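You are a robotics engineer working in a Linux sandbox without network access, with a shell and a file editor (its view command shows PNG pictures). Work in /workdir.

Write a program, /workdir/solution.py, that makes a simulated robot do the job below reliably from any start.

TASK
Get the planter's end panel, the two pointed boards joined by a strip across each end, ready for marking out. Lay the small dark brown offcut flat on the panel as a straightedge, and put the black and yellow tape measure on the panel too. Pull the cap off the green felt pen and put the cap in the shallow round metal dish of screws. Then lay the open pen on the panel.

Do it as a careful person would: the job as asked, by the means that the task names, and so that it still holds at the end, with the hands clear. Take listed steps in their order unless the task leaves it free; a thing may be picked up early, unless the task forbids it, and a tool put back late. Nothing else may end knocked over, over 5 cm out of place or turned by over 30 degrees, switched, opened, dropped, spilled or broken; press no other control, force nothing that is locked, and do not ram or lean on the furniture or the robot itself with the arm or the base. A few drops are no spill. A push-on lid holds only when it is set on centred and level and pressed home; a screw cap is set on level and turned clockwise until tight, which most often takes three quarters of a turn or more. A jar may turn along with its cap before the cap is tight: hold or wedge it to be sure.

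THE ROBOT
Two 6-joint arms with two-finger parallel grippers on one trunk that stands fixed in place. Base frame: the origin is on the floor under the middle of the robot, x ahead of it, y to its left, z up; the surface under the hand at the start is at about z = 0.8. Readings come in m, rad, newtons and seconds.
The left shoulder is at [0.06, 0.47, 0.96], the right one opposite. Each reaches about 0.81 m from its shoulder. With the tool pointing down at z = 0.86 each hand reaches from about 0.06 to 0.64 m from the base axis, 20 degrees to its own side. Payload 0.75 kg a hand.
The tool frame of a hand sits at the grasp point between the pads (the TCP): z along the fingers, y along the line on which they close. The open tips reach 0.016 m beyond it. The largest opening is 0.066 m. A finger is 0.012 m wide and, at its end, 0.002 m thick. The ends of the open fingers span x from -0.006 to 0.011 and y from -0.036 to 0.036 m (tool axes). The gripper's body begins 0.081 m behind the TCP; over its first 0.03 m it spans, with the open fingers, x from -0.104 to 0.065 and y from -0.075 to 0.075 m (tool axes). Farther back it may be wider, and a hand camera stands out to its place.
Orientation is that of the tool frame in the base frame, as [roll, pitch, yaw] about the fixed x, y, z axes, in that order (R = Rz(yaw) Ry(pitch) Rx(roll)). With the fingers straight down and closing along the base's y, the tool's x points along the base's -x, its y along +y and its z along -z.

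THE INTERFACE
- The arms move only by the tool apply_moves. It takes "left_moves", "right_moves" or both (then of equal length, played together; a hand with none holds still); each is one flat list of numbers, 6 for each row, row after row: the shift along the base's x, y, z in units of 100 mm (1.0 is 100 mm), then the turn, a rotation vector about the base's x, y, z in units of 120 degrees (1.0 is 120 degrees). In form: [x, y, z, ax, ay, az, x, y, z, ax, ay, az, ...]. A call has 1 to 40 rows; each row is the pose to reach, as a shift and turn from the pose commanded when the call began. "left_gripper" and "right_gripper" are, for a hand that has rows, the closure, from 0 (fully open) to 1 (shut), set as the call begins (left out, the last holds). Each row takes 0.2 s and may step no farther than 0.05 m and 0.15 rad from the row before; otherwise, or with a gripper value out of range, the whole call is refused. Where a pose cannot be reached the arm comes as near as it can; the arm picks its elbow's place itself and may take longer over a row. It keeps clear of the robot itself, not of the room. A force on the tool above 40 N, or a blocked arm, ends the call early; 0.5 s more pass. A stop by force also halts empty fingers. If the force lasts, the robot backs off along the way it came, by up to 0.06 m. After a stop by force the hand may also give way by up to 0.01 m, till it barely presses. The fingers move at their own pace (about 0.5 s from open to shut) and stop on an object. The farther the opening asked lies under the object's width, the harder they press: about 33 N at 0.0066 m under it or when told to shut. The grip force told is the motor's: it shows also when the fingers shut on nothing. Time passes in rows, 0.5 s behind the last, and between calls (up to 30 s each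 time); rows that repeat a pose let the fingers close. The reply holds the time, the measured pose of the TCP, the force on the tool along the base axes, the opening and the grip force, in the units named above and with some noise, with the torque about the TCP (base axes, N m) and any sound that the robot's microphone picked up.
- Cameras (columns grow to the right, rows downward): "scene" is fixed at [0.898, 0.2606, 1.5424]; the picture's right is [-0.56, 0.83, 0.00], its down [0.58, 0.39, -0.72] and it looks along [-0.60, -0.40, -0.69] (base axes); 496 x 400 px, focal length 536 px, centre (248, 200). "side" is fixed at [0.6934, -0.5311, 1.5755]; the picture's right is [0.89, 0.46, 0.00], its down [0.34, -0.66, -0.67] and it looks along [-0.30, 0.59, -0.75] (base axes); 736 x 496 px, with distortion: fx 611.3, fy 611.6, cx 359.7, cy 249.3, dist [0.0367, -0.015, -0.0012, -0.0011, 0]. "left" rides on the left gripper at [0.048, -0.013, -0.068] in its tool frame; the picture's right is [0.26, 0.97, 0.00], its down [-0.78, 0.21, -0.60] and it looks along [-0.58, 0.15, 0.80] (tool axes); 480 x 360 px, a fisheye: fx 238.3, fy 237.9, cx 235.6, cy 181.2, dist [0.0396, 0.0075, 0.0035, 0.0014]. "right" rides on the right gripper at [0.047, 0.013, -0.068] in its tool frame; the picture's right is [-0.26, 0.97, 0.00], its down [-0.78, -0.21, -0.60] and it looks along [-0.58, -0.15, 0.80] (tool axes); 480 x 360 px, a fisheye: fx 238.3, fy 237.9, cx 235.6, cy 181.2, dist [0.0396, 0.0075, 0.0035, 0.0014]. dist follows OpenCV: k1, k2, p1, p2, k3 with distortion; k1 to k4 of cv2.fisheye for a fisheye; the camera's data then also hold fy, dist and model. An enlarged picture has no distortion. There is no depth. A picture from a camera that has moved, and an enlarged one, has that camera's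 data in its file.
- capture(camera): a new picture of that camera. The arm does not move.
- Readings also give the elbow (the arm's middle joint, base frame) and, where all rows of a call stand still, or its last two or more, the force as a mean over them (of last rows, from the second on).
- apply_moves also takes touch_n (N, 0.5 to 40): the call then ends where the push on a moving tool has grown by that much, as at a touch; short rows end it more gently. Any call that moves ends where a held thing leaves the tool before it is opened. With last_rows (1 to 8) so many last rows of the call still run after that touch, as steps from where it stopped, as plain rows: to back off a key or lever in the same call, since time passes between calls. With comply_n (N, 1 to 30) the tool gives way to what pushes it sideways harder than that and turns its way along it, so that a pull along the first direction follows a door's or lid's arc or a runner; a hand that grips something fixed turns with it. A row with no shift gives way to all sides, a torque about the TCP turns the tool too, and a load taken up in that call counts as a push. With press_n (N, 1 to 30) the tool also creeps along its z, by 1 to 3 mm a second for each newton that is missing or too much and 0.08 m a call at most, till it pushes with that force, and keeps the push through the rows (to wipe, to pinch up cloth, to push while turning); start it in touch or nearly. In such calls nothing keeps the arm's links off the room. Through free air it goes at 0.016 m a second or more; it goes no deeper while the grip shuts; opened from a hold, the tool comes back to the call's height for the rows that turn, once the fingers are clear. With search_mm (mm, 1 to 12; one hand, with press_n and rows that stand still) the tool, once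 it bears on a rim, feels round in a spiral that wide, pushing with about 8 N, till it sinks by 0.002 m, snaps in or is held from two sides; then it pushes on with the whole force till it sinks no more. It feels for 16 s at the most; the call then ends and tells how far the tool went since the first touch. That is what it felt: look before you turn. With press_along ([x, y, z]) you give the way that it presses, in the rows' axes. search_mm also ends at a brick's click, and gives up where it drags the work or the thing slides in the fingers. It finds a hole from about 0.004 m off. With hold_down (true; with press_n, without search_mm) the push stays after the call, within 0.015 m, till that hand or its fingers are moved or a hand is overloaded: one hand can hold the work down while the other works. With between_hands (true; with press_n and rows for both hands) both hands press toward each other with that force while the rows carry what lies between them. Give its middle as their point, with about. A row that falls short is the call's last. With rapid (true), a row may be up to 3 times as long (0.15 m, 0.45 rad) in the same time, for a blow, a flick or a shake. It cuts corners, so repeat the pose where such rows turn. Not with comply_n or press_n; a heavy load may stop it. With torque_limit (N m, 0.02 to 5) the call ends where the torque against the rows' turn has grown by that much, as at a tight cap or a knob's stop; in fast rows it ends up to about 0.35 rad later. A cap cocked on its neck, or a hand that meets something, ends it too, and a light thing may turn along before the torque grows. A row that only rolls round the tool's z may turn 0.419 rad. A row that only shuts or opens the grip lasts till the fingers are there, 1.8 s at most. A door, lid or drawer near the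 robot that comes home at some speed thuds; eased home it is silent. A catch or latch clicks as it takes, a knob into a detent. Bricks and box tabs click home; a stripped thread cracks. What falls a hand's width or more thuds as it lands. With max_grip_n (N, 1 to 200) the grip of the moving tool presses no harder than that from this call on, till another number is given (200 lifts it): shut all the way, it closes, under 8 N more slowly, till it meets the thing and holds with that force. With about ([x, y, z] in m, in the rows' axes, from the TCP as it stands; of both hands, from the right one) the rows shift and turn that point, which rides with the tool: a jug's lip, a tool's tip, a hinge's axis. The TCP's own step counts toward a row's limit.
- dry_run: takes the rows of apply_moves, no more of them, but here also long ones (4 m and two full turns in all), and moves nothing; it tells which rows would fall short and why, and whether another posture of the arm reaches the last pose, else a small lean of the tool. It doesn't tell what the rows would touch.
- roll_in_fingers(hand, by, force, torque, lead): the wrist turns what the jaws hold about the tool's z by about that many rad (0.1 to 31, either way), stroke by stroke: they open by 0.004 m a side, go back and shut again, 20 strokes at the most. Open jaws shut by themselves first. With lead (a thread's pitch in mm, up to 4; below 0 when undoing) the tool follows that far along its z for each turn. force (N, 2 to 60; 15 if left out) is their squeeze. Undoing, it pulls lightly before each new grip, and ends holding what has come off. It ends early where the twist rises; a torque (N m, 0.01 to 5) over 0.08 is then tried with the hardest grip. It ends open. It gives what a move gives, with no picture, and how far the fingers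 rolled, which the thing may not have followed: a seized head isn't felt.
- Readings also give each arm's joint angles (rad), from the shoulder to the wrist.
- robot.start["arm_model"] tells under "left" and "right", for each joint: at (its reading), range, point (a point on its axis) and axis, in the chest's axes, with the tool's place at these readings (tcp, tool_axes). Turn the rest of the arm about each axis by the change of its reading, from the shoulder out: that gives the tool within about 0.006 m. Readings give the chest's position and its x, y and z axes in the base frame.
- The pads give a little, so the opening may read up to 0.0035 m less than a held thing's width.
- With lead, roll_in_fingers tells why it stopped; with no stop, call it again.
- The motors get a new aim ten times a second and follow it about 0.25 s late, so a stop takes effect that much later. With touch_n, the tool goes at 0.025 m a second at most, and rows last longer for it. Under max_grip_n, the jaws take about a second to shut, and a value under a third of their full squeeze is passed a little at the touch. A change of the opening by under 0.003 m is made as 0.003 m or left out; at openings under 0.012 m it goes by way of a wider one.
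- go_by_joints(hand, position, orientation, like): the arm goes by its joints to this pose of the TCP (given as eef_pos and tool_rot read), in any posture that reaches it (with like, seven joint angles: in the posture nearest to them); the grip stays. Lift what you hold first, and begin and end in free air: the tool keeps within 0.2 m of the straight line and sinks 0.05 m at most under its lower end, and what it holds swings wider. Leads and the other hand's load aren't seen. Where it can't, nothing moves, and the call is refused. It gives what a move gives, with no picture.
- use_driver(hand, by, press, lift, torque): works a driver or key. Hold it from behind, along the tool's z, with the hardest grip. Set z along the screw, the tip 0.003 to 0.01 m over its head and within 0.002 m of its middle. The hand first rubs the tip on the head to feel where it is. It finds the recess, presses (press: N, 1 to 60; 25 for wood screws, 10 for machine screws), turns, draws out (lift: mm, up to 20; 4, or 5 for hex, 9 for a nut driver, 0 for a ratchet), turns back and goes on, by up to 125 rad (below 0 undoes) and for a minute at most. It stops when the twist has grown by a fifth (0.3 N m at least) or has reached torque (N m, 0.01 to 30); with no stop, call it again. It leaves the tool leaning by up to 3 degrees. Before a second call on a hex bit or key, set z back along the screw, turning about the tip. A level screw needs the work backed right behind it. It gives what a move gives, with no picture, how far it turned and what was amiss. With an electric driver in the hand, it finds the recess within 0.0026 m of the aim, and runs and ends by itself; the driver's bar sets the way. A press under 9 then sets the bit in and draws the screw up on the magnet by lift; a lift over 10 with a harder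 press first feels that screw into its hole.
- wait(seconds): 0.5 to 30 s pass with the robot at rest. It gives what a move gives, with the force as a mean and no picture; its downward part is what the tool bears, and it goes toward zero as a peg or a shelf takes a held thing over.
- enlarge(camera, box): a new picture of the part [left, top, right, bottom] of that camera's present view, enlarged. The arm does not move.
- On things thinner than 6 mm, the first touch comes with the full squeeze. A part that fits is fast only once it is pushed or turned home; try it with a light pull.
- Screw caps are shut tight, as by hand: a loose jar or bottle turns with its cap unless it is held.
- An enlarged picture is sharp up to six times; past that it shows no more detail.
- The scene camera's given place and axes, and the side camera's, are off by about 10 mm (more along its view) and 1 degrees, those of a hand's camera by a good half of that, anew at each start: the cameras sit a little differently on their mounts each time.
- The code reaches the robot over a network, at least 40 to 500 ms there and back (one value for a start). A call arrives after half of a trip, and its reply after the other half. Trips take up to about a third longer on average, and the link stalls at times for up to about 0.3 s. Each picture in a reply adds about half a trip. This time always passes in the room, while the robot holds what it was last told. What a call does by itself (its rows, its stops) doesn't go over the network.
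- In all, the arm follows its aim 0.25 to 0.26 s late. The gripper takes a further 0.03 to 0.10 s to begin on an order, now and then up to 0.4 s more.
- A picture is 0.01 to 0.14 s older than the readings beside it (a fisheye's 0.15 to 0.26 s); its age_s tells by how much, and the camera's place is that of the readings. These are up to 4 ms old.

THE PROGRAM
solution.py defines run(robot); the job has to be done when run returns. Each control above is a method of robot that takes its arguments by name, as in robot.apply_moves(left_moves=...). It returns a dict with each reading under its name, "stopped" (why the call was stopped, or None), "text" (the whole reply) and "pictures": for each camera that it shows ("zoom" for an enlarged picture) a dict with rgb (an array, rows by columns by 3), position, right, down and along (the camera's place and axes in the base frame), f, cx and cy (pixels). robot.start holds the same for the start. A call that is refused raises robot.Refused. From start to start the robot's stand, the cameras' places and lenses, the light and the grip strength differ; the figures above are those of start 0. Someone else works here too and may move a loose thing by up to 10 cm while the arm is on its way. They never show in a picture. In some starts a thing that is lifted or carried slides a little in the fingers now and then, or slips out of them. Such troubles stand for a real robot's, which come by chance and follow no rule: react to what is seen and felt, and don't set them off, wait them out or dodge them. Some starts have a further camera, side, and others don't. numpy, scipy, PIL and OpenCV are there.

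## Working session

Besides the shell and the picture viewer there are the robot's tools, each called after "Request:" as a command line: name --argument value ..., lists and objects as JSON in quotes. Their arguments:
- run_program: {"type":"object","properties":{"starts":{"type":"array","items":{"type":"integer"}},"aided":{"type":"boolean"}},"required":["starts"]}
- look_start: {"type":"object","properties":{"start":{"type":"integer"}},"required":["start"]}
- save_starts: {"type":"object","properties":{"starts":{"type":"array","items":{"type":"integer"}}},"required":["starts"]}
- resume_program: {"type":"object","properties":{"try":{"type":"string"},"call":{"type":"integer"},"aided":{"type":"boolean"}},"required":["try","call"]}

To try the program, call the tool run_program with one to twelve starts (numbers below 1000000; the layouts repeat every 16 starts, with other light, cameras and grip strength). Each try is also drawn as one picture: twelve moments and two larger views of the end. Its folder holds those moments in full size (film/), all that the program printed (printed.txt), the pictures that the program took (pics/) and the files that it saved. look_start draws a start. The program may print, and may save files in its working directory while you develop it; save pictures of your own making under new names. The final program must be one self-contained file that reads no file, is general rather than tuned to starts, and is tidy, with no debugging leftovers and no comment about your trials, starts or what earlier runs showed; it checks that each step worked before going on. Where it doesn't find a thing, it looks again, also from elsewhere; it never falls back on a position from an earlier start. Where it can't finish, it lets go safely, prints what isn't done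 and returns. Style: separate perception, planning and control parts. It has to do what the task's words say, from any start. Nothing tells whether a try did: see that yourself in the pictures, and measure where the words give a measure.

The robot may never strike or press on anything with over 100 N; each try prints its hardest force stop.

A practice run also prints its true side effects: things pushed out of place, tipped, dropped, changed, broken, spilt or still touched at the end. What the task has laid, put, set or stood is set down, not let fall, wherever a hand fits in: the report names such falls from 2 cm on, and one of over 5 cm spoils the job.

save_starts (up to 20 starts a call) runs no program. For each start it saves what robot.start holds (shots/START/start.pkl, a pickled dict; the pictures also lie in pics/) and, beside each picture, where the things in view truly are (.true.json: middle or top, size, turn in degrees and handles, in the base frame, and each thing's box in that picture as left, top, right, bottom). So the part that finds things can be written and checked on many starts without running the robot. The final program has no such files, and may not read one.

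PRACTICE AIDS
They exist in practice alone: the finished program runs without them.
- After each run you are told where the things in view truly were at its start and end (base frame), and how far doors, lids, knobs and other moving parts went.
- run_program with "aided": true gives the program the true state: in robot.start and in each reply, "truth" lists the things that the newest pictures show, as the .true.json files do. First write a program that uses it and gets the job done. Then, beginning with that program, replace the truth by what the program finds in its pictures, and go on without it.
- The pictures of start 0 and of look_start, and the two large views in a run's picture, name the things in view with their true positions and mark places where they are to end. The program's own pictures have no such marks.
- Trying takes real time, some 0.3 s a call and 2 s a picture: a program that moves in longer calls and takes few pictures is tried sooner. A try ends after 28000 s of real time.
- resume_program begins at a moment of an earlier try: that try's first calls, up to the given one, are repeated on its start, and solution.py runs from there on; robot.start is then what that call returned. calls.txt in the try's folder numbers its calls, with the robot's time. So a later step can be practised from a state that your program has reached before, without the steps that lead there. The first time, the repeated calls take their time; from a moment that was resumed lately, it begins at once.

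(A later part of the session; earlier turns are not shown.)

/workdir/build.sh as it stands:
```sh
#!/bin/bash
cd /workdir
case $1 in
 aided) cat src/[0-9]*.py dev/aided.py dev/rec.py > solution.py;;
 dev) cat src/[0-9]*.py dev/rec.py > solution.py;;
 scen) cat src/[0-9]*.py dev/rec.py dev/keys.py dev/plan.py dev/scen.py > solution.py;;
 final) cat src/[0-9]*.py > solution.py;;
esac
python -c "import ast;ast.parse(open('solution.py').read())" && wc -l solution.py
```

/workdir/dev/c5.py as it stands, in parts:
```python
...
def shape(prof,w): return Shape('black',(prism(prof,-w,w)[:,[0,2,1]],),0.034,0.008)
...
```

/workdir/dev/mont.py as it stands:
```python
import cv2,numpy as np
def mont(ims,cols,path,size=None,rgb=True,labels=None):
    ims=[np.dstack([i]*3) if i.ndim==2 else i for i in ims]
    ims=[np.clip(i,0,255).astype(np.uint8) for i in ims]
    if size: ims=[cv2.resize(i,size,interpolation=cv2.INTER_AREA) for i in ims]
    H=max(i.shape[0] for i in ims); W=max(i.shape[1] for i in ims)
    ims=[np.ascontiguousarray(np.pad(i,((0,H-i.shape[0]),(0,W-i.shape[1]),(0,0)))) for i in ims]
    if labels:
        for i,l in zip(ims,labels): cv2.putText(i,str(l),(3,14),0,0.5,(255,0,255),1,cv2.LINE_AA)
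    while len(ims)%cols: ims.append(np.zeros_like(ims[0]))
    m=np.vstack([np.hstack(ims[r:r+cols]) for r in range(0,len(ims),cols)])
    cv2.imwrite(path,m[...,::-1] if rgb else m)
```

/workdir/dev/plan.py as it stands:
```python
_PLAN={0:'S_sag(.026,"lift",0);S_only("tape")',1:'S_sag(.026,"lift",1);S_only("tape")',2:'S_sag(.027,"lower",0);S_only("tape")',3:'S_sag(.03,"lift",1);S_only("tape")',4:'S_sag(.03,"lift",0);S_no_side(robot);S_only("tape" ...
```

```bash
cd /workdir && sed -n 1520,1834p solution.py; sed -n 900,920p solution.py
```

```text
        for name, known in list(self.things.items()):
            if name in self.unsure or name not in self.things:
                continue
            thing = confirm(known, views, name == closely)
            if thing is None or distance_between(known, thing) > MOVED:
                self.search(name, views)
                moved |= name not in self.things or distance_between(known, self.things[name]) > MOVED / 2
            elif name == closely:
                self.things[name] = thing
        return moved

    def check_load(self, hand, views):
        """Looks how a thing sits in the hand; tells whether it has slid."""
        name, held = self.held[hand]
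        seen = confirm_held(held, self.body.pose(hand), views)
        if seen is None or distance_between(held, held_in(np.eye(4), seen)) < 0.005:
            return False
        self.held[hand] = (name, held_in(np.eye(4), seen))
        return True

    # ---- handling ----

    def approach(self, plan, anchor, rise):
        """Brings a hand over the move that plan() gives, planning anew until the pictures from there show no change.
        Returns the move as it follows from the last sight of the thing that it is anchored to."""
        for attempt in range(6):
            move = plan()
            hand, before, above = move.hand, self.things[anchor], shifted(move.pose, UP * rise)
            gap = Terrain(self.scene.solids(), 0.006).gap(carry(above, hand_points(round(self.body.width(hand), 3))))
            if hand not in self.held and gap < CLEAR:
                self.body.grip(hand, move.opening)
            self.bring(hand, above)
            views = [self.body.look(hand)] + self.body.zooms(move.pose[:3, 3], 0.2)
            slid = hand in self.held and attempt < 3 and self.check_load(hand, views)
            if not self.notice(views, anchor) and not slid:
                self.bring(hand, above, 0.005)
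                return replace(move, pose=self.things[anchor].pose @ inverse(before.pose) @ move.pose)
            if anchor not in self.things:
                break
        raise Failure(f"the {anchor} is not where it was thought to be")

    def middle_ground(self):
        """A place within easy reach of both hands, between the panel and the dish."""
        return (self.things["dish"].middle + self.things["panel"].middle) / 2

    def plan_leaving(self, arm, name, held, aside=False):
        if aside:
            places = spare_places(self.scene, held.shape, self.middle_ground())
        elif name == "cap":
            places = dish_places(self.things["dish"], self.scene.screws)
        else:
            places = panel_places(self.things["panel"], name, held.shape)
        source = "pen" if name == "cap" and "pen" in self.things else name
        return plan_place(arm, held, places, self.scene.solids(source))

    def pick(self, name, sequel, **choices):
        """Takes a thing in a way that allows the move that sequel(arm, held) plans."""
        def plan():
            arms = [body.arms[hand] for hand in self.free_hands()]
            grasp = plan_grasp(arms, self.things[name], self.scene.solids(name), sequel, **choices)
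            if grasp is None:
                raise Awkward(f"no hand can take the {name} as it lies")
            return grasp

        body = self.body
        grasp = self.approach(plan, name, HOVER)
        hand, shape = grasp.hand, self.things[name].shape
        body.grip(hand, grasp.opening)
        self.unsure.add(name)
        self.laid.discard(name)
        if body.lower(hand, grasp.pose, 0.003 if shape.colour == "green" else 0) > 0.55 * shape.overlap:
            raise Failure(f"the {hand} hand did not get round the {name}")
        body.grip(hand, 0)
        if not body.holds(hand, shape.width):
            raise Failure(f"the {hand} hand missed the {name}")
        self.held[hand] = (name, held_in(body.pose(hand), self.things[name]))
        self.forget(name)
        body.raise_by(hand, max(0.022, shape.overlap), 0.008)
        body.check_holds()
        self.check_load(hand, [body.look(hand)] + body.zooms(grasp.pose[:3, 3], 0.2))

    def let_go(self, hand):
        """Notes that what a hand held is now somewhere under it."""
        name, held = self.held.pop(hand)
        self.things[name] = held.moved(self.body.pose(hand))
        self.unsure.add(name)

    def release(self, hand, opening):
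        self.let_go(hand)
        self.body.grip(hand, opening)
        self.body.raise_by(hand, 0.02, 0.006)
        self.body.raise_by(hand, 0.035)

    def place(self, name, aside=False):
        """Sets a held thing down in its place, or aside on the top."""
        def plan():
            move = self.plan_leaving(self.body.arms[hand], name, self.held[hand][1], aside)
            if move is None:
                raise Awkward(f"the {hand} hand has nowhere to put the {name}")
            return move

        hand, in_dish = self.holder(name), name == "cap" and not aside
        try:
            move = self.approach(plan, "dish" if in_dish else "panel", 0.028)
            self.body.lower(hand, move.pose, 0 if in_dish else 0.006)
        except Bump:
            if self.body.presses(hand):     # it hangs lower than was thought and already stands on something
                self.release(hand, self.body.width(hand) + 0.01)
            raise
        self.body.check_holds()
        self.laid.add(name)
        self.release(hand, move.opening)

    def transfer(self, name, aside=False):
        if self.holder(name) is None:
            self.pick(name, lambda arm, held: self.plan_leaving(arm, name, held, aside))
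        self.place(name, aside)

    def push(self, name):
        """Slides a thing that no hand can grasp to where one can."""
        def plan():
            move = plan_push([body.arms[hand] for hand in self.free_hands()], self.scene, name)
            if move is None:
                raise Awkward(f"the {name} can be neither taken nor slid")
            return move

        body = self.body
        move = self.approach(plan, name, HOVER + 0.01)
        body.grip(move.hand, 0)
        self.unsure.add(name)
        if body.lower(move.hand, move.pose) > 0.004:
            raise Failure(f"the {move.hand} hand did not get behind the {name}")
        body.move(move.hand, shifted(move.pose, move.shift), 0.004, 0.006)
        self.things[name] = self.things[name].moved(frame(move.shift))
        body.raise_by(move.hand, HOVER, 0.008)

    def plan_meeting(self, giver, held):
        taker, near = self.body.arms[other_than(giver.hand)], self.middle_ground() - [0.09, 0, 0]
        return plan_handover(giver, taker, held, near, self.scene.solids("pen"))

    def take_pen(self):
        """Takes the pen by its cap, with a hand that can hold it out to the other and then reach the dish."""
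        def sequel(arm, held):
            move = self.plan_leaving(arm, "cap", Thing(CAP, held.pose @ level(CAP_AT, 0, 0)))
            return move if move is not None and self.plan_meeting(arm, held) is not None else None

        self.pick("pen", sequel, leans=(25, 32), facings=(1,))

    def hold_out(self, giver, taker):
        """Holds the pen out with the second hand open before it; returns the pen as it is seen there."""
        body = self.body
        for _ in range(3):
            held = self.held[giver][1]
            give = self.plan_meeting(body.arms[giver], held)
            if give is None or abs(carry(held.pose, [PEN.spot, 0, 0])[0]) > 0.02:
                raise Awkward("the hands cannot meet at the pen")
            self.bring(giver, give)
            pen = held.moved(body.pose(giver))
            views = body.zooms(pen.middle, 0.2)
            if self.notice(views):
                continue
            self.bring(giver, give)
            body.grip(taker, 0.04)
            for offset in ((0, 0.045, -0.07), (0, 0, -0.045)):
                self.travel(taker, taking(pen) @ frame(offset))
                views.append(body.look(taker))
            seen = confirm_held(held, body.pose(giver), views)
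            if seen is None:
                raise Awkward("the pen is not seen in the hand")
            self.held[giver] = ("pen", held_in(np.eye(4), seen))
            if distance_between(held, seen) < 0.01:
                return seen.moved(body.pose(giver))
        raise Failure("the pen does not keep still in the hand")

    def uncap(self):
        """One hand holds the pen by its cap, the other takes the barrel, and the first draws the cap off."""
        body = self.body
        if self.holder("pen") is None:
            self.take_pen()
        giver = self.holder("pen")
        taker = other_than(giver)
        pen = self.hold_out(giver, taker)
        goal = taking(pen)
        for _ in range(3):
            body.move(taker, goal, 0.008, 0.0025)
            if (np.abs((body.pose(taker) - goal)[:3, 3] @ pen.pose[:3, :3]) < [0.008, 0.004, 0.0035]).all():
                break
        body.grip(taker, 0)
        if not body.holds(taker, BARREL.width):
            raise Failure("the second hand missed the pen")
        before = {hand: body.pose(hand) for hand in HANDS}
        with suppress(Failure):
            body.move(giver, shifted(before[giver], -PULL * pen.pose[:3, 0]), 0.004, 0.006)
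        body.rest()
        drawn = sum(way * (body.pose(hand) - before[hand])[:3, 3] for hand, way in ((giver, -1), (taker, 1)))
        keepers = [hand for hand in HANDS if body.holds(hand, PEN.width)]
        if len(keepers) == 2 and drawn @ pen.pose[:3, 0] > PULL / 2:
            self.held[giver] = ("cap", held_in(before[giver], Thing(CAP, pen.pose @ level(CAP_AT, 0, 0))))
            self.held[taker] = ("open pen", held_in(before[taker], Thing(BARREL, pen.pose @ level(BARREL_AT, 0, 0))))
            return
        if keepers == [taker]:
            self.held[taker] = (self.held.pop(giver)[0], held_in(before[taker], pen))
        raise (Awkward if len(keepers) == 1 else Failure)("the cap did not come off into the hand")

    # ---- the whole ----

    def undone(self):
        return [name for name in GOALS if name not in self.laid or name in self.unsure or name not in self.things
                or not self.scene.in_place(name)]

    def recover(self):
        """Notes what the hands have lost and takes the empty ones up and clear."""
        body = self.body
        body.rest(1.0)
        for hand, (_, held) in list(self.held.items()):
            if not body.holds(hand, held.shape.width):
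                self.let_go(hand)
        for hand in self.free_hands():
            if body.pose(hand)[2, 3] < FREE_HEIGHT - 0.01:
                if body.width(hand) > 0.003:
                    body.grip(hand, body.width(hand) + 0.008)
                body.raise_by(hand, FREE_HEIGHT - body.pose(hand)[2, 3])

    def make_way(self, name):
        """Changes how things lie when there is no plan for one of them."""
        self.recover()
        if self.holder(name) is None and name in GOALS and name not in self.unsure and self.scene.in_place(name):
            self.laid.add(name)
        elif self.held:
            self.place(name if self.holder(name) else next(iter(self.held.values()))[0], aside=True)
        elif name not in self.unsure:
            try:
                self.transfer(name, aside=True)
            except Awkward:
                if self.holder(name) is None:
                    self.push(name)

    def review(self):
        """A last look at everything, which leaves the hands clear; tells whether all is still in place."""
        self.notice(self.look_at(self.things["dish"].middle))
        for _ in range(3):
            for hand in HANDS:
                self.park(hand)
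            if not self.notice([view for base in BASES for view in self.body.zooms(self.things[base].middle, 0.22)]):
                break
        for hand in HANDS:
            self.park(hand)
        return not self.undone()

    def advance(self):
        """Does the next step; tells whether all is done."""
        if not self.calibrated:
            self.get_bearings()
        in_hand = [name for name in ("offcut", "tape", "pen", "cap") if self.holder(name)]
        name = next(iter(in_hand + self.undone()), None)
        if name == "cap" and "pen" in {*self.things, *self.unsure}:
            name = "pen"
        lost = [other for other in SHAPES if other in self.unsure and (other in self.things or other in (*BASES, name))]
        if lost:
            self.notice(self.search(lost[0]))
            return False
        if name is None:
            return self.review()
        try:
            if name == "pen":
                self.uncap()
            else:
                self.transfer(name)
        except Awkward as awkward:
            print(f"{awkward}; making way")
            self.make_way(name)
        return False

    def unload(self, hand):
        """Sets down what a hand holds: on a free part of the top, or else right under the hand."""
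        with suppress(Failure):
            self.recover()
            if hand in self.held:
                self.place(self.held[hand][0], aside=True)
        with suppress(Failure):
            self.recover()
        if hand in self.held:
            pose, held = self.body.pose(hand), self.held[hand][1]
            drop = Terrain(self.scene.solids()).gap(np.concatenate(held.moved(pose).solids))
            with suppress(Failure):
                self.body.lower(hand, shifted(pose, -UP * drop), 0.01)
            self.release(hand, held.shape.width + 0.01)

    def give_up(self):
        """Lets go safely, takes the hands away and tells what is not done."""
        for step, hand in itertools.product((self.unload, self.park), HANDS):
            with suppress(Failure):
                step(hand)
        print("Not done: " + ("; ".join(GOALS[name] for name in self.undone()) or "the last check"))

    def work(self):
        failures, troubled = [], False
        for _ in range(MOST_STEPS):
            try:
                if troubled:
                    self.recover()
                troubled = False
                if self.advance():
                    print("Done: the panel is ready for marking out")
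                    return
            except Failure as failure:
                print(f"{failure}; trying again")
                failures, troubled = failures + [type(failure)], True
                if len(failures) == MOST_FAILURES or failures.count(Bump) == MOST_BUMPS:
                    break
        self.give_up()


def run(robot):
    Job(robot).work()
        axes = np.array([pen.pose[:3, 0], across, np.cross(pen.pose[:3, 0], across)])
        strip = corners(JOINT_AT + np.linspace(-0.007, 0.007, 29), (-0.002, 0, 0.002), (0.004,))
        points = pen.middle + np.array([strip, strip * [-1, 1, 1]]) @ axes
        if view.sees(points).all():
            light = sample(contrasts(view), view.project(points))[..., 0].reshape(2, -1, 3).mean(axis=2)
            joints += (np.minimum(light[:, :-12], light[:, 12:]) - light[:, 6:-6]).max(axis=1).clip(0)
    return both_ways(pen)[int(joints[1] > joints[0] + 0.5)]


def find(name, views, scene, near=None):
    """The thing of that name as the pictures show it, within reach of `near` or anywhere; or None."""
    floor, found = scene.floor(name), []
    for shape in SHAPES[name]:
        radius = 0.15 + np.abs(shape.points).max()
        area = WORK if near is None else np.clip([near[:2] - radius, near[:2] + radius], *WORK)
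        for guess in guesses(shape, views, floor, area):
            chosen = best_views(guess, views)
            for thing in both_ways(guess):
                flat = fit(thing, chosen, RESTING, 0.014 if shape is CARTON else 0.008)
                found.append((certainty(flat, chosen), flat))
                if name not in UNHANDLED:
```

```bash
cd /workdir && for d in runs/025_start4[3-9] runs/025_start5*; do echo "$d: $(ls -la --time-style=full-iso $d | tail -n +4 | awk '{print $9"("$5","$7")"}' | tr '\n' ' ')"; done; ls -la --time-style=full-iso runs/*start29; ls dev; cat dev/rec.py
```

```text
runs/025_start43: .link(12288,20:38:53.577324757) pics(4096,19:40:25.490158623) printed.txt(0,19:35:18.752916147) solution.py(88700,19:35:18.478131121) 
runs/025_start44: calls.txt(15003,00:00:00.000000000) film(4096,20:46:06.697343025) film.png(1520405,00:00:00.000000000) pics(20480,20:45:38.333327614) printed.txt(490,20:45:45.977528092) solution.py(88700,19:35:36.465108716) 
runs/025_start45: .link(12288,20:38:45.145324401) pics(4096,19:40:46.746365056) printed.txt(51,19:39:01.381972054) solution.py(88700,19:35:17.894789224) 
runs/025_start46: .link(12288,20:38:46.033324439) pics(4096,19:40:50.053177828) printed.txt(0,19:35:29.117164291) solution.py(88700,19:35:28.812127832) 
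runs/025_start47: .link(12288,20:39:00.985300989) pics(4096,19:40:32.645915311) printed.txt(0,19:35:29.332870755) solution.py(88700,19:35:29.023495704) 
runs/025_start48: .link(12288,20:38:56.753324891) pics(4096,19:40:22.298295450) printed.txt(0,19:35:40.366164056) solution.py(88700,19:35:40.052217782) 
runs/025_start49: .link(12288,20:38:01.389322556) pics(4096,19:40:35.481175079) printed.txt(51,19:39:00.085173190) solution.py(88700,19:35:17.100108485) 
runs/025_start50: .link(12288,20:38:49.493324585) pics(4096,19:40:15.770373101) printed.txt(0,19:35:39.937877980) solution.py(88700,19:35:39.598711968) 
runs/025_start51: .link(12288,20:38:47.429324498) pics(4096,19:40:08.333176068) printed.txt(0,19:35:27.649164229) solution.py(88700,19:35:27.357283862) 
runs/025_start52: .link(12288,20:38:42.057324271) pics(4096,19:40:35.533747037) printed.txt(51,19:39:09.678674018) solution.py(88700,19:35:26.078059887) 
runs/025_start53: .link(12288,20:38:48.067226809) pics(4096,19:40:13.990672848) printed.txt(0,19:35:38.073164669) solution.py(88700,19:35:37.739554388) 
runs/025_start54: .link(12288,20:38:56.600766383) pics(4096,19:40:22.844164080) printed.txt(0,19:35:18.860816125) solution.py(88700,19:35:18.588685500) 
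total 132
drwxr-xr-x   4 agent agent  4096 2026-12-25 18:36:00.869013789 +0000 .
drwxr-xr-x 125 agent agent  4096 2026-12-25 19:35:40.045164752 +0000 ..
drwxr-xr-x   2 agent agent 12288 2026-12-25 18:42:29.222844785 +0000 .link
-rw-r--r--   1 agent agent 14458 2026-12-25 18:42:31.445030262 +0000 log.txt
drwxr-xr-x   2 agent agent  4096 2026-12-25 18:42:29.222251544 +0000 pics
-rw-r--r--   1 agent agent     0 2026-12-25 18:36:00.469215136 +0000 printed.txt
-rw-r--r--   1 agent agent 91403 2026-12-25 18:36:00.164780289 +0000 solution.py
aided.py
base.py
c1.py
c2.py
c3.py
c4.py
c5.py
c6.py
cam.py
e1.py
e2.py
e3.py
f1.py
f2.py
f3.py
f4.py
fingerviews.pkl
g1.py
g2.py
g3.py
g4.py
g5.py
g6.py
g7.py
gmap.py
h1.py
h2.pkl
h2.py
h3.py
h4.py
h5.py
i1.py
i2.py
keys.py
kin.py
lib.py
map0.pkl
mc.py
mc2.py
mc3.py
mc4.py
mc5.py
mont.py
plan.py
probe1.py
probe2.py
probe3.py
probe4.py
rec.py
scen.py
sub.py
t1.py
t10.py
t11.py
t12.py
t13.py
t2.py
t3.py
t4.py
t5.py
t6.py
t7.py
t8.py
t9.py
true_0.pkl
true_1.pkl
true_5.pkl


# ---- dev: recorder
import pickle as _pickle, sys as _sys, traceback as _tb, time as _time
_CALLS=[]; _VIEWS=[]; _ASKS=[]; TAPE_STANDING,TAPE_LYING,TAPE_LYING2=TAPES; _HOOK=[]
class _Rec:
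    def __init__(s,r): s._r=r; s.start=r.start; s.Refused=r.Refused
    def __getattr__(s,n):
        def f(**k):
            out=getattr(s._r,n)(**k); _CALLS.append((n,k,out))
            for h in _HOOK: out=h(s._r,n,k,out)
            odd=[l for l in out['text'].split('\n') if not l.startswith(('time_s','left','right','chest')) and l.strip()]
            if n in('apply_moves','wait') and (out.get('stopped') or odd): print('  !call',len(_CALLS),out.get('stopped'),' | '.join(odd)[:300])
            if len(_CALLS)>1200: raise RuntimeError('too many calls')
            return out
        return f
_view=Body.view
def _bview(s,camera,picture):
    v=_view(s,camera,picture); v.truth=_CALLS[-1][2].get('truth',[]); v.call=len(_CALLS); _VIEWS.append(v); return v
Body.view=_bview
def _tdump(t): return None if t is None else ([k for k,v in globals().items() if v is t.shape][0],t.pose,t.clarity)
def _tstr(t): return 'None' if t is None else f'{_tdump(t)[0]} {(t.middle*1000).round(1)} yaw {np.degrees(heading(t.pose[:3,0])):.1f} pitch {np.degrees(np.arcsin(t.pose[2,0])):.0f} c={t.clarity:.2f}'
_SUP=[]; _support=support
def support(t,v): _SUP.append(_support(t,v)); return _SUP[-1]
def _wrap_ask(fn):
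    g=globals()[fn]
    def f(*a):
        t0=_time.process_time(); _SUP.clear(); out=g(*a); views=[x for x in a if isinstance(x,list)][0]; sc=[x for x in a if isinstance(x,Scene)]
        _ASKS.append(dict(fn=fn,args=[_tdump(x) if isinstance(x,Thing) else x for x in a if not isinstance(x,(list,Scene))],views=[v.call for v in views],things={k:_tdump(t) for k,t in sc[0].things.items()} if sc else {},clutter=sc[0].clutter if sc else [],out=_tdump(out) if isinstance(out,Thing) else out))
        if fn=='confirm' and out is a[0]: return out
        extra=(f'd={1000*distance_between(a[0],out):.1f} ' if fn.startswith('confirm') and out is not None else '')+('s=%.2f/%.1f'%max(_SUP) if _SUP else '')
        print(f'  [{len(_CALLS)}] #{len(_ASKS)-1} {fn}',a[0] if isinstance(a[0],str) else _tdump(a[0])[0] if isinstance(a[0],Thing) else '',len(views),'->',_tstr(out) if isinstance(out,Thing) or out is None else len(out),extra,f'{_time.process_time()-t0:.1f}s')
        return out
    globals()[fn]=f
for _fn in ('find','confirm','confirm_held','find_screws','find_clutter'): _wrap_ask(_fn)
def _wrap_m(cls,fn):
    g=getattr(cls,fn)
    def f(s,hand,*a,**k):
        n=len(_CALLS); out=g(s,hand,*a,**k); b=s if cls is Body else s.body; P=b.pose(hand)
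        miss=f'miss {((P-a[0])[:3,3]*1000).round(1)} {np.degrees(angle_between(P,a[0])):.1f}deg' if a and isinstance(a[0],np.ndarray) else ''
        print(f'[{len(_CALLS)}] {fn} {hand} {(P[:3,3]*1000).round(0)} yaw {np.degrees(heading(-P[:3,0])):.0f} lean {np.degrees(np.arccos(-P[2,2])):.0f} {miss} n={len(_CALLS)-n} F={b.state[hand+"_ft_force"]} w={b.width(hand)} t={b.state["time_s"]}')
        return out
    setattr(cls,fn,f)
for _c,_fn in ((Body,'lower'),(Body,'grip'),(Body,'move')): _wrap_m(_c,_fn)
_follow=Body.follow
def _fol(s,hand,poses):
    P0=s.pose(hand); _follow(s,hand,poses)
    if np.linalg.norm((P0-poses[-1])[:3,3])>.015: print(f'    follow [{len(_CALLS)}] {hand} {len(poses)} held={s.held.get(hand,[None])[0]} err {((s.pose(hand)-poses[-1])[:3,3]*1000).round(1)} {np.degrees(angle_between(s.pose(hand),poses[-1])):.1f}')
Body.follow=_fol
_polish=Rig.polish
def _pol(s):
    m=_polish(s); print(f'polish {m*1000:.2f} mm ties {len(s.ties)}',{c:sum(c in(a.camera,b.camera) for a,b in s.ties) for c in s.white}); return m
Rig.polish=_pol
_run=run
def run(robot):
    out=_sys.stdout; log=open('log.txt','w',buffering=1)
    class Tee:
        def write(s,x):
            log.write(x)
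            if 'trying again' in x or 'making way' in x or 'one: ' in x or x.startswith('FAULT'): out.write(f'[{len(_CALLS)}] '+x[:120]+'\n')
        def flush(s): pass
    _sys.stdout=Tee(); np.set_printoptions(suppress=True,linewidth=200)
    try: _run(_Rec(robot))
    except Exception: log.write(_tb.format_exc()); out.write(_tb.format_exc()[-600:])
    finally:
        _sys.stdout=out; print(len(_CALLS),'calls')
        _pickle.dump(dict(start={k:v for k,v in robot.start.items() if k!='pictures'},calls=[(n,k,{a:b for a,b in r.items() if a!='pictures'}) for n,k,r in _CALLS],views={v.call:{k:x for k,x in v.__dict__.items() if not isinstance(x,np.ndarray) or x.ndim<2 or k in('rgb','pose','told')} for v in _VIEWS},asks=_ASKS),open('rec.pkl','wb'))
```

```bash
cd /workdir && sed -n 150,260p runs/025_start44/calls.txt | cut -c1-170; cat runs/025_start44/pics/184_right.json | head -50
```

```text
150 255.8 s apply_moves
151 256.7 s apply_moves
152 257.9 s apply_moves
153 259.2 s wait
154 259.3 s capture
155 263.5 s apply_moves
156 264.8 s wait
157 264.9 s capture
158 265.0 s enlarge
159 265.1 s enlarge
160 271.4 s apply_moves
161 271.4 s capture
162 271.5 s capture
163 272.8 s apply_moves
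164 275.4 s apply_moves
165 276.6 s wait
166 276.7 s capture
167 281.1 s apply_moves
168 282.3 s wait
169 282.4 s capture
170 286.5 s apply_moves
171 287.8 s wait
172 287.9 s capture
173 292.4 s apply_moves
174 325.0 s apply_moves
175 356.2 s wait
176 357.1 s capture
177 391.5 s apply_moves
178 392.7 s wait
179 392.8 s capture
180 396.5 s apply_moves
181 397.7 s wait
182 397.8 s capture
183 402.1 s apply_moves
184 403.1 s apply_moves
185 405.7 s apply_moves
186 406.9 s wait
187 407.0 s capture
188 411.3 s apply_moves
189 412.6 s wait
190 412.6 s capture
191 416.7 s apply_moves
192 417.9 s wait
193 418.0 s capture
194 422.5 s apply_moves
195 424.9 s apply_moves
196 426.1 s wait
197 426.2 s capture
198 430.7 s apply_moves
199 432.1 s wait
200 432.1 s capture
201 435.8 s apply_moves
202 437.1 s wait
203 437.1 s capture
204 441.4 s apply_moves
205 449.6 s wait
206 453.6 s apply_moves
207 454.9 s wait
208 455.0 s capture
209 459.2 s apply_moves
210 460.5 s wait
211 460.6 s capture
212 460.7 s enlarge
213 460.8 s enlarge
214 466.5 s apply_moves
215 466.6 s capture
216 466.7 s capture
217 467.7 s apply_moves
218 470.3 s apply_moves
219 471.6 s wait
220 471.6 s capture
221 475.9 s apply_moves
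222 477.2 s wait
223 477.3 s capture
224 481.3 s apply_moves
225 482.6 s wait
226 482.6 s capture
227 487.1 s apply_moves
228 489.5 s apply_moves
229 490.8 s wait
230 490.8 s capture
231 495.3 s apply_moves
232 496.6 s wait
233 496.6 s capture
234 500.3 s apply_moves
235 501.6 s wait
236 501.6 s capture
237 505.9 s apply_moves
238 506.9 s apply_moves
239 509.5 s apply_moves
240 510.8 s wait
241 510.8 s capture
242 515.1 s apply_moves
243 516.4 s wait
244 516.4 s capture
245 520.5 s apply_moves
246 521.8 s wait
247 521.8 s capture
248 526.3 s apply_moves
249 528.7 s apply_moves
250 530.0 s wait
251 530.0 s capture
252 534.5 s apply_moves
253 535.8 s wait
254 535.8 s capture
255 539.5 s apply_moves
256 540.8 s wait
257 540.8 s capture
258 545.1 s apply_moves
259 553.0 s wait
260 557.0 s apply_moves
{"position": [0.4921, -0.242, 0.9718], "right": [-0.7825, 0.6154, 0.095], "down": [0.4861, 0.5084, 0.7109], "along": [0.3891, 0.6024, -0.697], "f": 238.3, "cx": 235.6, "cy": 181.2, "fy": 237.9, "dist": [0.0396, 0.0075, 0.0035, 0.0014], "model": "fisheye", "age_s": 0.186}
```

```bash
cd /workdir && cat dev/h1.py; cat dev/lib.py | head -80; cat dev/sub.py; cat dev/base.py
```

```text
from lib import *
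np.set_printoptions(precision=2)
def show(run,a,b,hand):
    D=load(run); st=dict(D['start']); 
    for i in range(a,b+1):
        n,k,r=D['calls'][i-1]
        if hand+'_eef_pos' not in r: continue
        mv=np.array(k.get(hand+'_moves',[0]*6)).reshape(-1,6)
        print(i,n,len(mv),'cmd',(mv[-1,:3]*100).round(1),(mv[-1,3:]*120).round(2),k.get(hand+'_gripper'),'pos',(np.array(r[hand+'_eef_pos'])*1000).round(1),'F',r[hand+'_ft_force'],'T',r[hand+'_ft_torque'],'w',r[hand+'_width'],'q',np.degrees(np.array(r[hand+'_joint angles'])[[0,1,3,4,5,6]]).round(1))
show(*sys.argv[1:2],int(sys.argv[2]),int(sys.argv[3]),sys.argv[4])
import sys,pickle,time,glob,json
sys.path.insert(0,'/workdir/dev')
for _f in sorted(glob.glob('/workdir/src/[0-9]*.py')): exec(compile(open(_f).read(),_f,'exec'))
from mont import mont
np.set_printoptions(suppress=True,linewidth=200,precision=1)
def undict(d):
    v=View.__new__(View); v.__dict__.update(d); return v
def load(run):
    D=pickle.load(open(f'/workdir/runs/{run}/rec.pkl','rb')); D['views']={k:undict(v) for k,v in D['views'].items()}; return D
def thing(t): return None if t is None else Thing(globals()[t[0]],*t[1:])
_s=open('/workdir/dev/aided.py').read(); exec(_s[:_s.index('def find(')])
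def tstr(t): return 'None' if t is None else f'{[k for k,v in globals().items() if v is t.shape][0]} {(t.middle*1000).round(1)} {np.degrees(heading(t.pose[:3,0])):.1f}'+(f' tilt {np.degrees(np.arccos(min(1,t.pose[2,2]))):.0f}' if t.pose[2,2]<0.9995 else '')
def loadw(run):
    D=load(run); V=[D['views'][c] for c in D['asks'][0]['views']]
    for v in D['views'].values(): v.__dict__.pop('clear',None)
    if not hasattr(V[0],'white'):
        rig=Rig.__new__(Rig); rig.views=V; rig.white={v.camera:np.zeros(3) for v in V}
        for v in D['views'].values(): v.white=rig.white[v.camera]
        rig.balance()
    return D
def draw(t,v,size=None,pad=40):
    im=v.rgb.copy(); im[v.clear<.5]=im[v.clear<.5]*0.6+np.array([0,0,90]); px=v.project(edges_of(t,v.eye)[0]); lo=np.clip(px.min(0)-pad,0,[400,300]).astype(int); hi=np.maximum(px.max(0)+pad,lo+30).astype(int)
    im=im[lo[1]:hi[1],lo[0]:hi[0]]; k=min(320/im.shape[1],240/im.shape[0]); im=cv2.resize(im,None,fx=k,fy=k)
    for p in (px-lo+.5)*k-.5: cv2.circle(im,tuple(np.round(p).astype(int)),0,(255,0,255),-1)
    return im
RUNS=['008_start0']+[f'009_start{s}' for s in (1,2,3,4,6,7,9)]
truth_of=_truth; true_thing=_true
from scipy import optimize
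TAPE_STANDING,TAPE_LYING,TAPE_LYING2=TAPES
def sub(p,*pairs):
    p='/workdir/src/'+[f for f in __import__('os').listdir('/workdir/src') if f.startswith(p)][0]
    s=open(p).read()
    for a,b in pairs:
        if isinstance(a,tuple):
            i=s.index(a[0]); j=s.index(a[1],i); s=s[:i]+b+s[j:]
        else:
            assert s.count(a)==1,(p,a,s.count(a))
            s=s.replace(a,b)
    open(p,'w').write(s)
import numpy as np, cv2, pickle, time
from scipy.spatial.transform import Rotation as Rot
def pose(r,h): return np.array(r[h+'_eef_pos']), Rot.from_euler('xyz',r[h+'_tool_rot']).as_matrix()
def down(yaw=0,tilt=0):
    return Rot.from_euler('z',yaw,degrees=True).as_matrix()@Rot.from_euler('y',-tilt,degrees=True).as_matrix()@np.diag([-1.,1,-1])
def rows(p,R,p1,R1,step=0.03,turn=0.1,hold=1,n=None):
    d=np.array(p1)-p; w=Rot.from_matrix(R1@R.T).as_rotvec()
    n=n or max(1,int(np.ceil(max(np.linalg.norm(d)/step,np.linalg.norm(w)/turn))))
    out=[]
    for i in list(range(1,n+1))+[n]*hold:
        out+=list(d*i/n/0.1)+list(w*i/n/np.radians(120))
    return [float(x) for x in out]
def proj(p,X):
    q=np.array([p['right'],p['down'],p['along']])@(np.array(X)-p['position'])
    return p['cx']+p['f']*q[0]/q[2],p['cy']+p['f']*q[1]/q[2]
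```

```bash
cd /workdir && python3 -c "
import cv2,numpy as np
ims=[cv2.imread(f'runs/025_start44/pics/{n}.png') for n in ['181_right','184_right','185_zoom','186_zoom','141_right','142_zoom']]
print([i.shape for i in ims])
ims=[cv2.resize(i,(int(i.shape[1]*400/i.shape[0]),400)) for i in ims]
rows=[np.hstack(ims[:3]),np.hstack(ims[3:])]
w=max(r.shape[1] for r in rows)
cv2.imwrite('/tmp/m.png',np.vstack([np.pad(r,((0,0),(0,w-r.shape[1]),(0,0))) for r in rows]))
"; rm -rf runs/025_start4[35-9]/.link runs/025_start5*/.link; cat dev/mont.py; cat dev/i2.py | head -40
```

```text
[(360, 480, 3), (360, 480, 3), (400, 496, 3), (499, 736, 3), (360, 480, 3), (400, 496, 3)]
import cv2,numpy as np
def mont(ims,cols,path,size=None,rgb=True,labels=None):
    ims=[np.dstack([i]*3) if i.ndim==2 else i for i in ims]
    ims=[np.clip(i,0,255).astype(np.uint8) for i in ims]
    if size: ims=[cv2.resize(i,size,interpolation=cv2.INTER_AREA) for i in ims]
    H=max(i.shape[0] for i in ims); W=max(i.shape[1] for i in ims)
    ims=[np.ascontiguousarray(np.pad(i,((0,H-i.shape[0]),(0,W-i.shape[1]),(0,0)))) for i in ims]
    if labels:
        for i,l in zip(ims,labels): cv2.putText(i,str(l),(3,14),0,0.5,(255,0,255),1,cv2.LINE_AA)
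    while len(ims)%cols: ims.append(np.zeros_like(ims[0]))
    m=np.vstack([np.hstack(ims[r:r+cols]) for r in range(0,len(ims),cols)])
    cv2.imwrite(path,m[...,::-1] if rgb else m)
from lib import *
for run in sys.argv[1:]:
    D=loadw(run)
    for i,a in enumerate(D['asks']):
        if a['fn']!='confirm_held': continue
        held=thing(a['args'][0]); tool=a['args'][1]; t0=time.time()
        out=confirm_held(held,tool,[D['views'][c] for c in a['views']]); old=thing(a['out'])
        d=lambda x: 'None' if x is None else '%.1f'%(1000*distance_between(held,x))
        if d(old)!=d(out): print(run,i,a['args'][0][0],'old',d(old),'new',d(out),None if out is None else (tool[:3,:3]@(out.middle-held.middle)*1000),'%.1fs'%(time.time()-t0))
```

View /tmp/m.png

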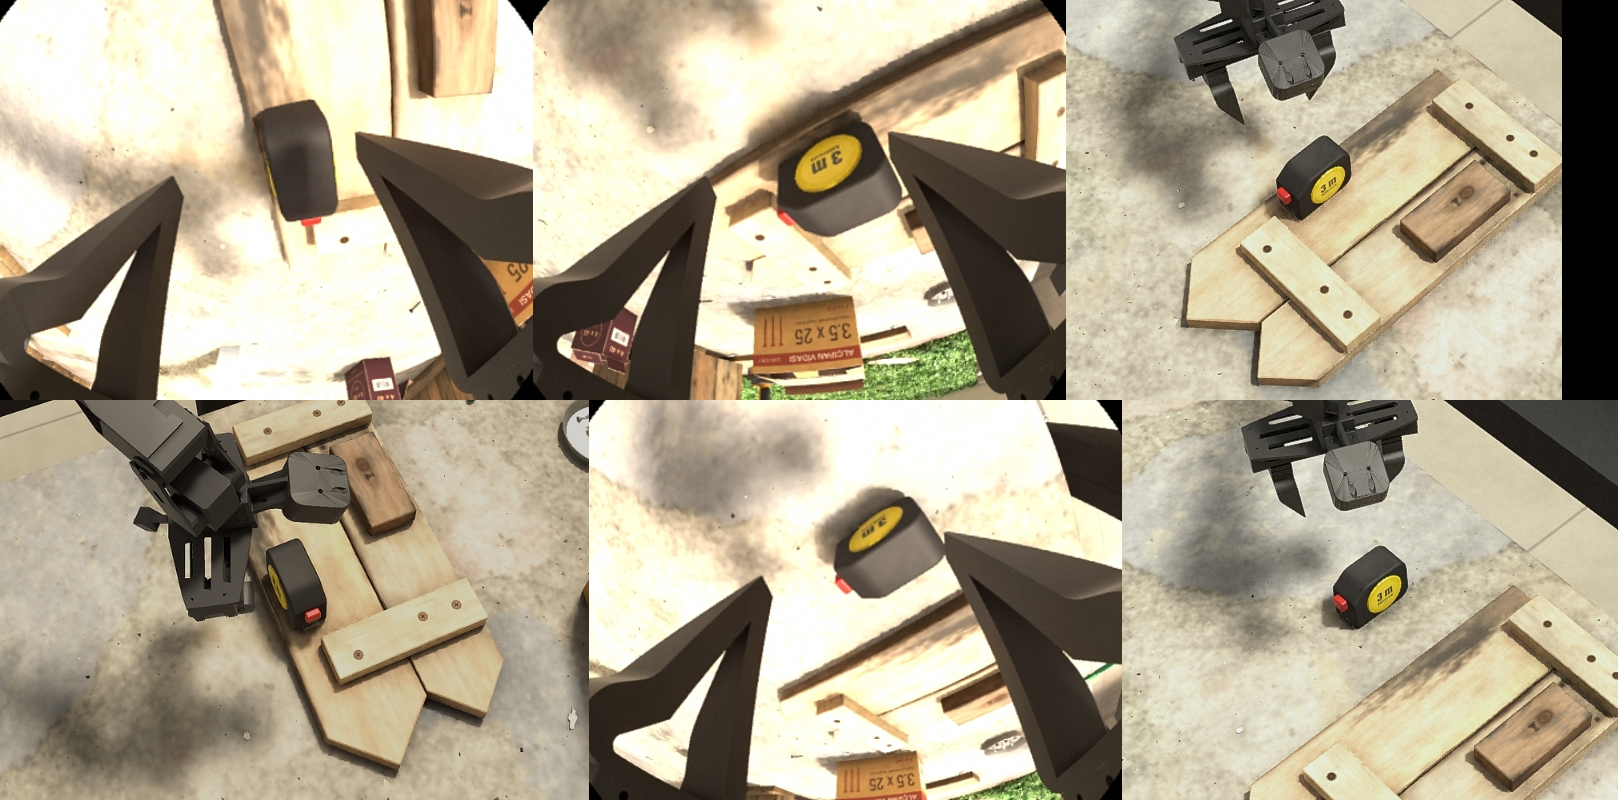

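```bash
cd /workdir && cp solution.py /tmp/final_v1.py && ./build.sh dev && cat >> solution.py <<'EOF'
MOST_FAILURES=2
import resource as _res
_run2=run
def run(robot):
    _run2(robot); print('peak MB',_res.getrusage(_res.RUSAGE_SELF).ru_maxrss//1024)
EOF
```

```text
1901 solution.py
```

Request:
run_program --starts '[44,43,45,46]'

```text
start 44: the program ran to its end; ended at 428 s after 249 calls; force stops 0; side effects: none; picture: runs/026_start44/film.png
truly, at the start (base frame, m): dark offcut middle [0.5, 0.1, 0.81], turned -90.0 degrees; planter end panel middle [0.52, -0.07, 0.819], turned 0.0 degrees; tape measure middle [0.44, -0.25, 0.827], turned 0.0 degrees; felt pen middle [0.32, 0.142, 0.804], turned -91.0 degrees; pen cap middle [0.261, 0.142, 0.805], turned -91.0 degrees; wood screw middle [0.455, 0.249, 0.807], turned -12.0 degrees; wood screw middle [0.474, 0.249, 0.807], turned -12.0 degrees; wood screw middle [0.467, 0.251, 0.807], turned 168.0 degrees; screw dish middle [0.48, 0.25, 0.808], turned -90.0 degrees; wood screw middle [0.493, 0.249, 0.807], turned -12.0 degrees; wood screw middle [0.486, 0.251, 0.807], turned 168.0 degrees; wood screw middle [0.505, 0.251, 0.807], turned 168.0 degrees; tape lock middle [0.478, -0.25, 0.833], slid to -0.0 (shut 0.0, open 0.008); tape hook middle [0.45, -0.25, 0.806], slid to -0.0 (shut 0.0, open 0.056); brown screw box left flap middle [0.648, 0.164, 0.91], turned to 6.0 degrees (shut 0.0, open 110.0); brown screw box lock tab middle [0.703, 0.113, 0.912], turned to 22.0 degrees (shut -89.0, open 110.0)
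truly, at the end (base frame, m): dark offcut middle [0.45, -0.017, 0.829], turned 0.0 degrees; planter end panel middle [0.52, -0.07, 0.819], turned 0.0 degrees; tape measure middle [0.527, -0.134, 0.845], turned 1.0 degrees; felt pen middle [0.32, 0.142, 0.804], turned -91.0 degrees; wood screw middle [0.467, 0.251, 0.807], turned 168.0 degrees; wood screw middle [0.455, 0.249, 0.807], turned -12.0 degrees; wood screw middle [0.486, 0.251, 0.807], turned 168.0 degrees; wood screw middle [0.474, 0.249, 0.807], turned -12.0 degrees; screw dish middle [0.48, 0.25, 0.808], turned -90.0 degrees; wood screw middle [0.505, 0.251, 0.807], turned 168.0 degrees; wood screw middle [0.493, 0.249, 0.807], turned -12.0 degrees; wood chip middle [0.619, 0.367, 0.801], turned 25.0 degrees; short batten middle [0.663, -0.603, 0.827], turned 0.0 degrees; pen cap middle [0.261, 0.142, 0.805], turned -91.0 degrees
truly, parts that move: tape lock slides from 0 (shut) to 8 (open) mm: -0 at the start, -0 to -0 on the way, -0 at the end; tape hook slides from 0 (shut) to 56 (open) mm: -0 at the start, -0 to -0 on the way, -0 at the end; brown screw box left flap turns from 0 (shut) to 110 (open) degrees: 6 at the start, 6 to 6 on the way, 6 at the end; brown screw box lock tab turns from -89 (shut) to 110 (open) degrees: 22 at the start, 22 to 22 on the way, 22 at the end; brown screw box lid turns from 0 (shut) to 170 (open) degrees: 177.2 at the start, 177.2 to 177.2 on the way, 177.2 at the end; brown screw box right flap turns from 0 (shut) to 110 (open) degrees: 14 at the start, 14 to 14 on the way, 14 at the end
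[191] the tape cannot be found; trying again
[245] the tape cannot be found; trying again
[249] Not done: the tape measure on the panel; the pen's cap in the dish; the open pen lying on the panel
249 calls
peak MB 437

start 43: the program ran to its end; ended at 424 s after 256 calls; force stops 0; side effects: none; picture: runs/026_start43/film.png
truly, at the start (base frame, m): dark offcut middle [0.5, 0.15, 0.81], turned -90.0 degrees; planter end panel middle [0.52, -0.02, 0.819], turned 0.0 degrees; tape measure middle [0.44, -0.2, 0.827], turned 0.0 degrees; felt pen middle [0.32, 0.192, 0.804], turned -91.0 degrees; pen cap middle [0.261, 0.192, 0.805], turned -91.0 degrees
truly, at the end (base frame, m): dark offcut middle [0.451, 0.033, 0.829], turned 1.0 degrees; planter end panel middle [0.52, -0.02, 0.819], turned 0.0 degrees; tape measure middle [0.526, -0.082, 0.845], turned 0.0 degrees; felt pen middle [0.464, -0.037, 0.822], turned 90.0 degrees; pen cap middle [0.481, 0.326, 0.809], turned -90.0 degrees; wood screw middle [0.467, 0.301, 0.807], turned 168.0 degrees; wood screw middle [0.455, 0.299, 0.807], turned -12.0 degrees; wood screw middle [0.486, 0.301, 0.807], turned 168.0 degrees; wood screw middle [0.474, 0.299, 0.807], turned -12.0 degrees; screw dish middle [0.48, 0.3, 0.808], turned -90.0 degrees; wood screw middle [0.505, 0.301, 0.807], turned 168.0 degrees; wood screw middle [0.493, 0.299, 0.807], turned -12.0 degrees; wood chip middle [0.619, 0.417, 0.801], turned 25.0 degrees; short batten middle [0.663, -0.554, 0.827], turned 0.0 degrees; pointed picket middle [0.619, -0.716, 0.809], turned -90.0 degrees
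truly, parts that move: brown screw box left flap turns from 0 (shut) to 110 (open) degrees: 6 at the start, 6 to 6 on the way, 6 at the end; brown screw box lid turns from 0 (shut) to 170 (open) degrees: 177.2 at the start, 177.2 to 177.2 on the way, 177.2 at the end; brown screw box lock tab turns from -89 (shut) to 110 (open) degrees: 22 at the start, 22 to 22 on the way, 22 at the end; tape lock slides from 0 (shut) to 8 (open) mm: -0 at the start, -0 to -0 on the way, -0 at the end; brown screw box right flap turns from 0 (shut) to 110 (open) degrees: 14 at the start, 14 to 14 on the way, 14 at the end; tape hook slides from 0 (shut) to 56 (open) mm: -0 at the start, -0 to -0 on the way, -0 at the end
[256] Done: the panel is ready for marking out
256 calls
peak MB 414

start 45: the program ran to its end; ended at 521 s after 303 calls; force stops 0; side effects: none; picture: runs/026_start45/film.png
truly, at the start (base frame, m): dark offcut middle [0.55, 0.15, 0.81], turned -90.0 degrees; planter end panel middle [0.57, -0.02, 0.819], turned 0.0 degrees; tape measure middle [0.49, -0.2, 0.827], turned 0.0 degrees; felt pen middle [0.37, 0.192, 0.804], turned -91.0 degrees; pen cap middle [0.311, 0.192, 0.805], turned -91.0 degrees; wood screw middle [0.505, 0.299, 0.807], turned -12.0 degrees; tape lock middle [0.528, -0.2, 0.833], slid to -0.0 (shut 0.0, open 0.008); wood screw middle [0.524, 0.299, 0.807], turned -12.0 degrees; wood screw middle [0.517, 0.301, 0.807], turned 168.0 degrees; screw dish middle [0.53, 0.3, 0.808], turned -90.0 degrees; wood screw middle [0.543, 0.299, 0.807], turned -12.0 degrees; wood screw middle [0.536, 0.301, 0.807], turned 168.0 degrees; wood screw middle [0.555, 0.301, 0.807], turned 168.0 degrees; brown screw box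 left flap middle [0.698, 0.214, 0.91], turned to 6.0 degrees (shut 0.0, open 110.0); brown screw box lock tab middle [0.753, 0.163, 0.912], turned to 22.0 degrees (shut -89.0, open 110.0); brown screw box middle [0.763, 0.192, 0.854], turned -18.0 degrees
truly, at the end (base frame, m): dark offcut middle [0.499, 0.034, 0.829], turned 0.0 degrees; planter end panel middle [0.57, -0.02, 0.819], turned 0.0 degrees; tape measure middle [0.579, -0.082, 0.845], turned -1.0 degrees; felt pen middle [0.513, -0.038, 0.822], turned 90.0 degrees; pen cap middle [0.527, 0.326, 0.809], turned -80.0 degrees; wood screw middle [0.517, 0.301, 0.807], turned 168.0 degrees; wood screw middle [0.505, 0.299, 0.807], turned -12.0 degrees; wood screw middle [0.524, 0.299, 0.807], turned -12.0 degrees; wood screw middle [0.536, 0.301, 0.807], turned 168.0 degrees; screw dish middle [0.53, 0.3, 0.808], turned -90.0 degrees; wood screw middle [0.543, 0.299, 0.807], turned -12.0 degrees; wood screw middle [0.555, 0.301, 0.807], turned 168.0 degrees
truly, parts that move: tape lock slides from 0 (shut) to 8 (open) mm: -0 at the start, -0 to -0 on the way, -0 at the end; brown screw box left flap turns from 0 (shut) to 110 (open) degrees: 6 at the start, 6 to 6 on the way, 6 at the end; brown screw box lock tab turns from -89 (shut) to 110 (open) degrees: 22 at the start, 22 to 22 on the way, 22 at the end; brown screw box lid turns from 0 (shut) to 170 (open) degrees: 177.2 at the start, 177.2 to 177.2 on the way, 177.2 at the end; brown screw box right flap turns from 0 (shut) to 110 (open) degrees: 14 at the start, 14 to 14 on the way, 14 at the end; tape hook slides from 0 (shut) to 56 (open) mm: -0 at the start, -0 to -0 on the way, -0 at the end
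[53] no hand can take the offcut as it lies; making way
[303] Done: the panel is ready for marking out
303 calls
peak MB 454

start 46: the program ran to its end; ended at 435 s after 260 calls; force stops 0; side effects: none; picture: runs/026_start46/film.png
truly, at the start (base frame, m): dark offcut middle [0.5, 0.15, 0.81], turned -90.0 degrees; planter end panel middle [0.52, -0.02, 0.819], turned 0.0 degrees; tape measure middle [0.44, -0.2, 0.827], turned 0.0 degrees; felt pen middle [0.32, 0.192, 0.804], turned -91.0 degrees; tape lock middle [0.478, -0.2, 0.833], slid to -0.0 (shut 0.0, open 0.008); pen cap middle [0.261, 0.192, 0.805], turned -91.0 degrees; wood screw middle [0.455, 0.299, 0.807], turned -12.0 degrees; wood screw middle [0.474, 0.299, 0.807], turned -12.0 degrees; wood screw middle [0.467, 0.301, 0.807], turned 168.0 degrees; screw dish middle [0.48, 0.3, 0.808], turned -90.0 degrees; wood screw middle [0.493, 0.299, 0.807], turned -12.0 degrees; wood screw middle [0.486, 0.301, 0.807], turned 168.0 degrees; wood screw middle [0.505, 0.301, 0.807], turned 168.0 degrees; brown screw box left flap middle [0.648, 0.214, 0.91], turned to 6.0 degrees (shut 0.0, open 110.0); brown screw box lock tab middle [0.703, 0.162, 0.912], turned to 22.0 degrees (shut -89.0, open 110.0)
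truly, at the end (base frame, m): dark offcut middle [0.451, 0.034, 0.829], turned 0.0 degrees; planter end panel middle [0.52, -0.02, 0.819], turned 0.0 degrees; tape measure middle [0.529, -0.083, 0.845], turned 1.0 degrees; felt pen middle [0.464, -0.025, 0.822], turned 90.0 degrees; pen cap middle [0.475, 0.328, 0.809], turned -82.0 degrees; wood screw middle [0.467, 0.301, 0.807], turned 168.0 degrees; wood screw middle [0.455, 0.299, 0.807], turned -12.0 degrees; wood screw middle [0.486, 0.301, 0.807], turned 168.0 degrees; wood screw middle [0.474, 0.299, 0.807], turned -12.0 degrees; screw dish middle [0.48, 0.3, 0.808], turned -90.0 degrees; wood screw middle [0.505, 0.301, 0.807], turned 168.0 degrees; wood screw middle [0.493, 0.299, 0.807], turned -12.0 degrees; started screw middle [0.62, -0.554, 0.845], turned -90.0 degrees; short batten middle [0.663, -0.554, 0.827], turned 0.0 degrees; pointed picket middle [0.619, -0.716, 0.809], turned -90.0 degrees
truly, parts that move: tape lock slides from 0 (shut) to 8 (open) mm: -0 at the start, -0 to -0 on the way, -0 at the end; brown screw box left flap turns from 0 (shut) to 110 (open) degrees: 6 at the start, 6 to 6 on the way, 6 at the end; brown screw box lock tab turns from -89 (shut) to 110 (open) degrees: 22 at the start, 22 to 22 on the way, 22 at the end; brown screw box lid turns from 0 (shut) to 170 (open) degrees: 177.2 at the start, 177.2 to 177.2 on the way, 177.2 at the end; brown screw box right flap turns from 0 (shut) to 110 (open) degrees: 14 at the start, 14 to 14 on the way, 14 at the end; tape hook slides from 0 (shut) to 56 (open) mm: -0 at the start, -0 to -0 on the way, -0 at the end
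[260] Done: the panel is ready for marking out
260 calls
peak MB 406
```

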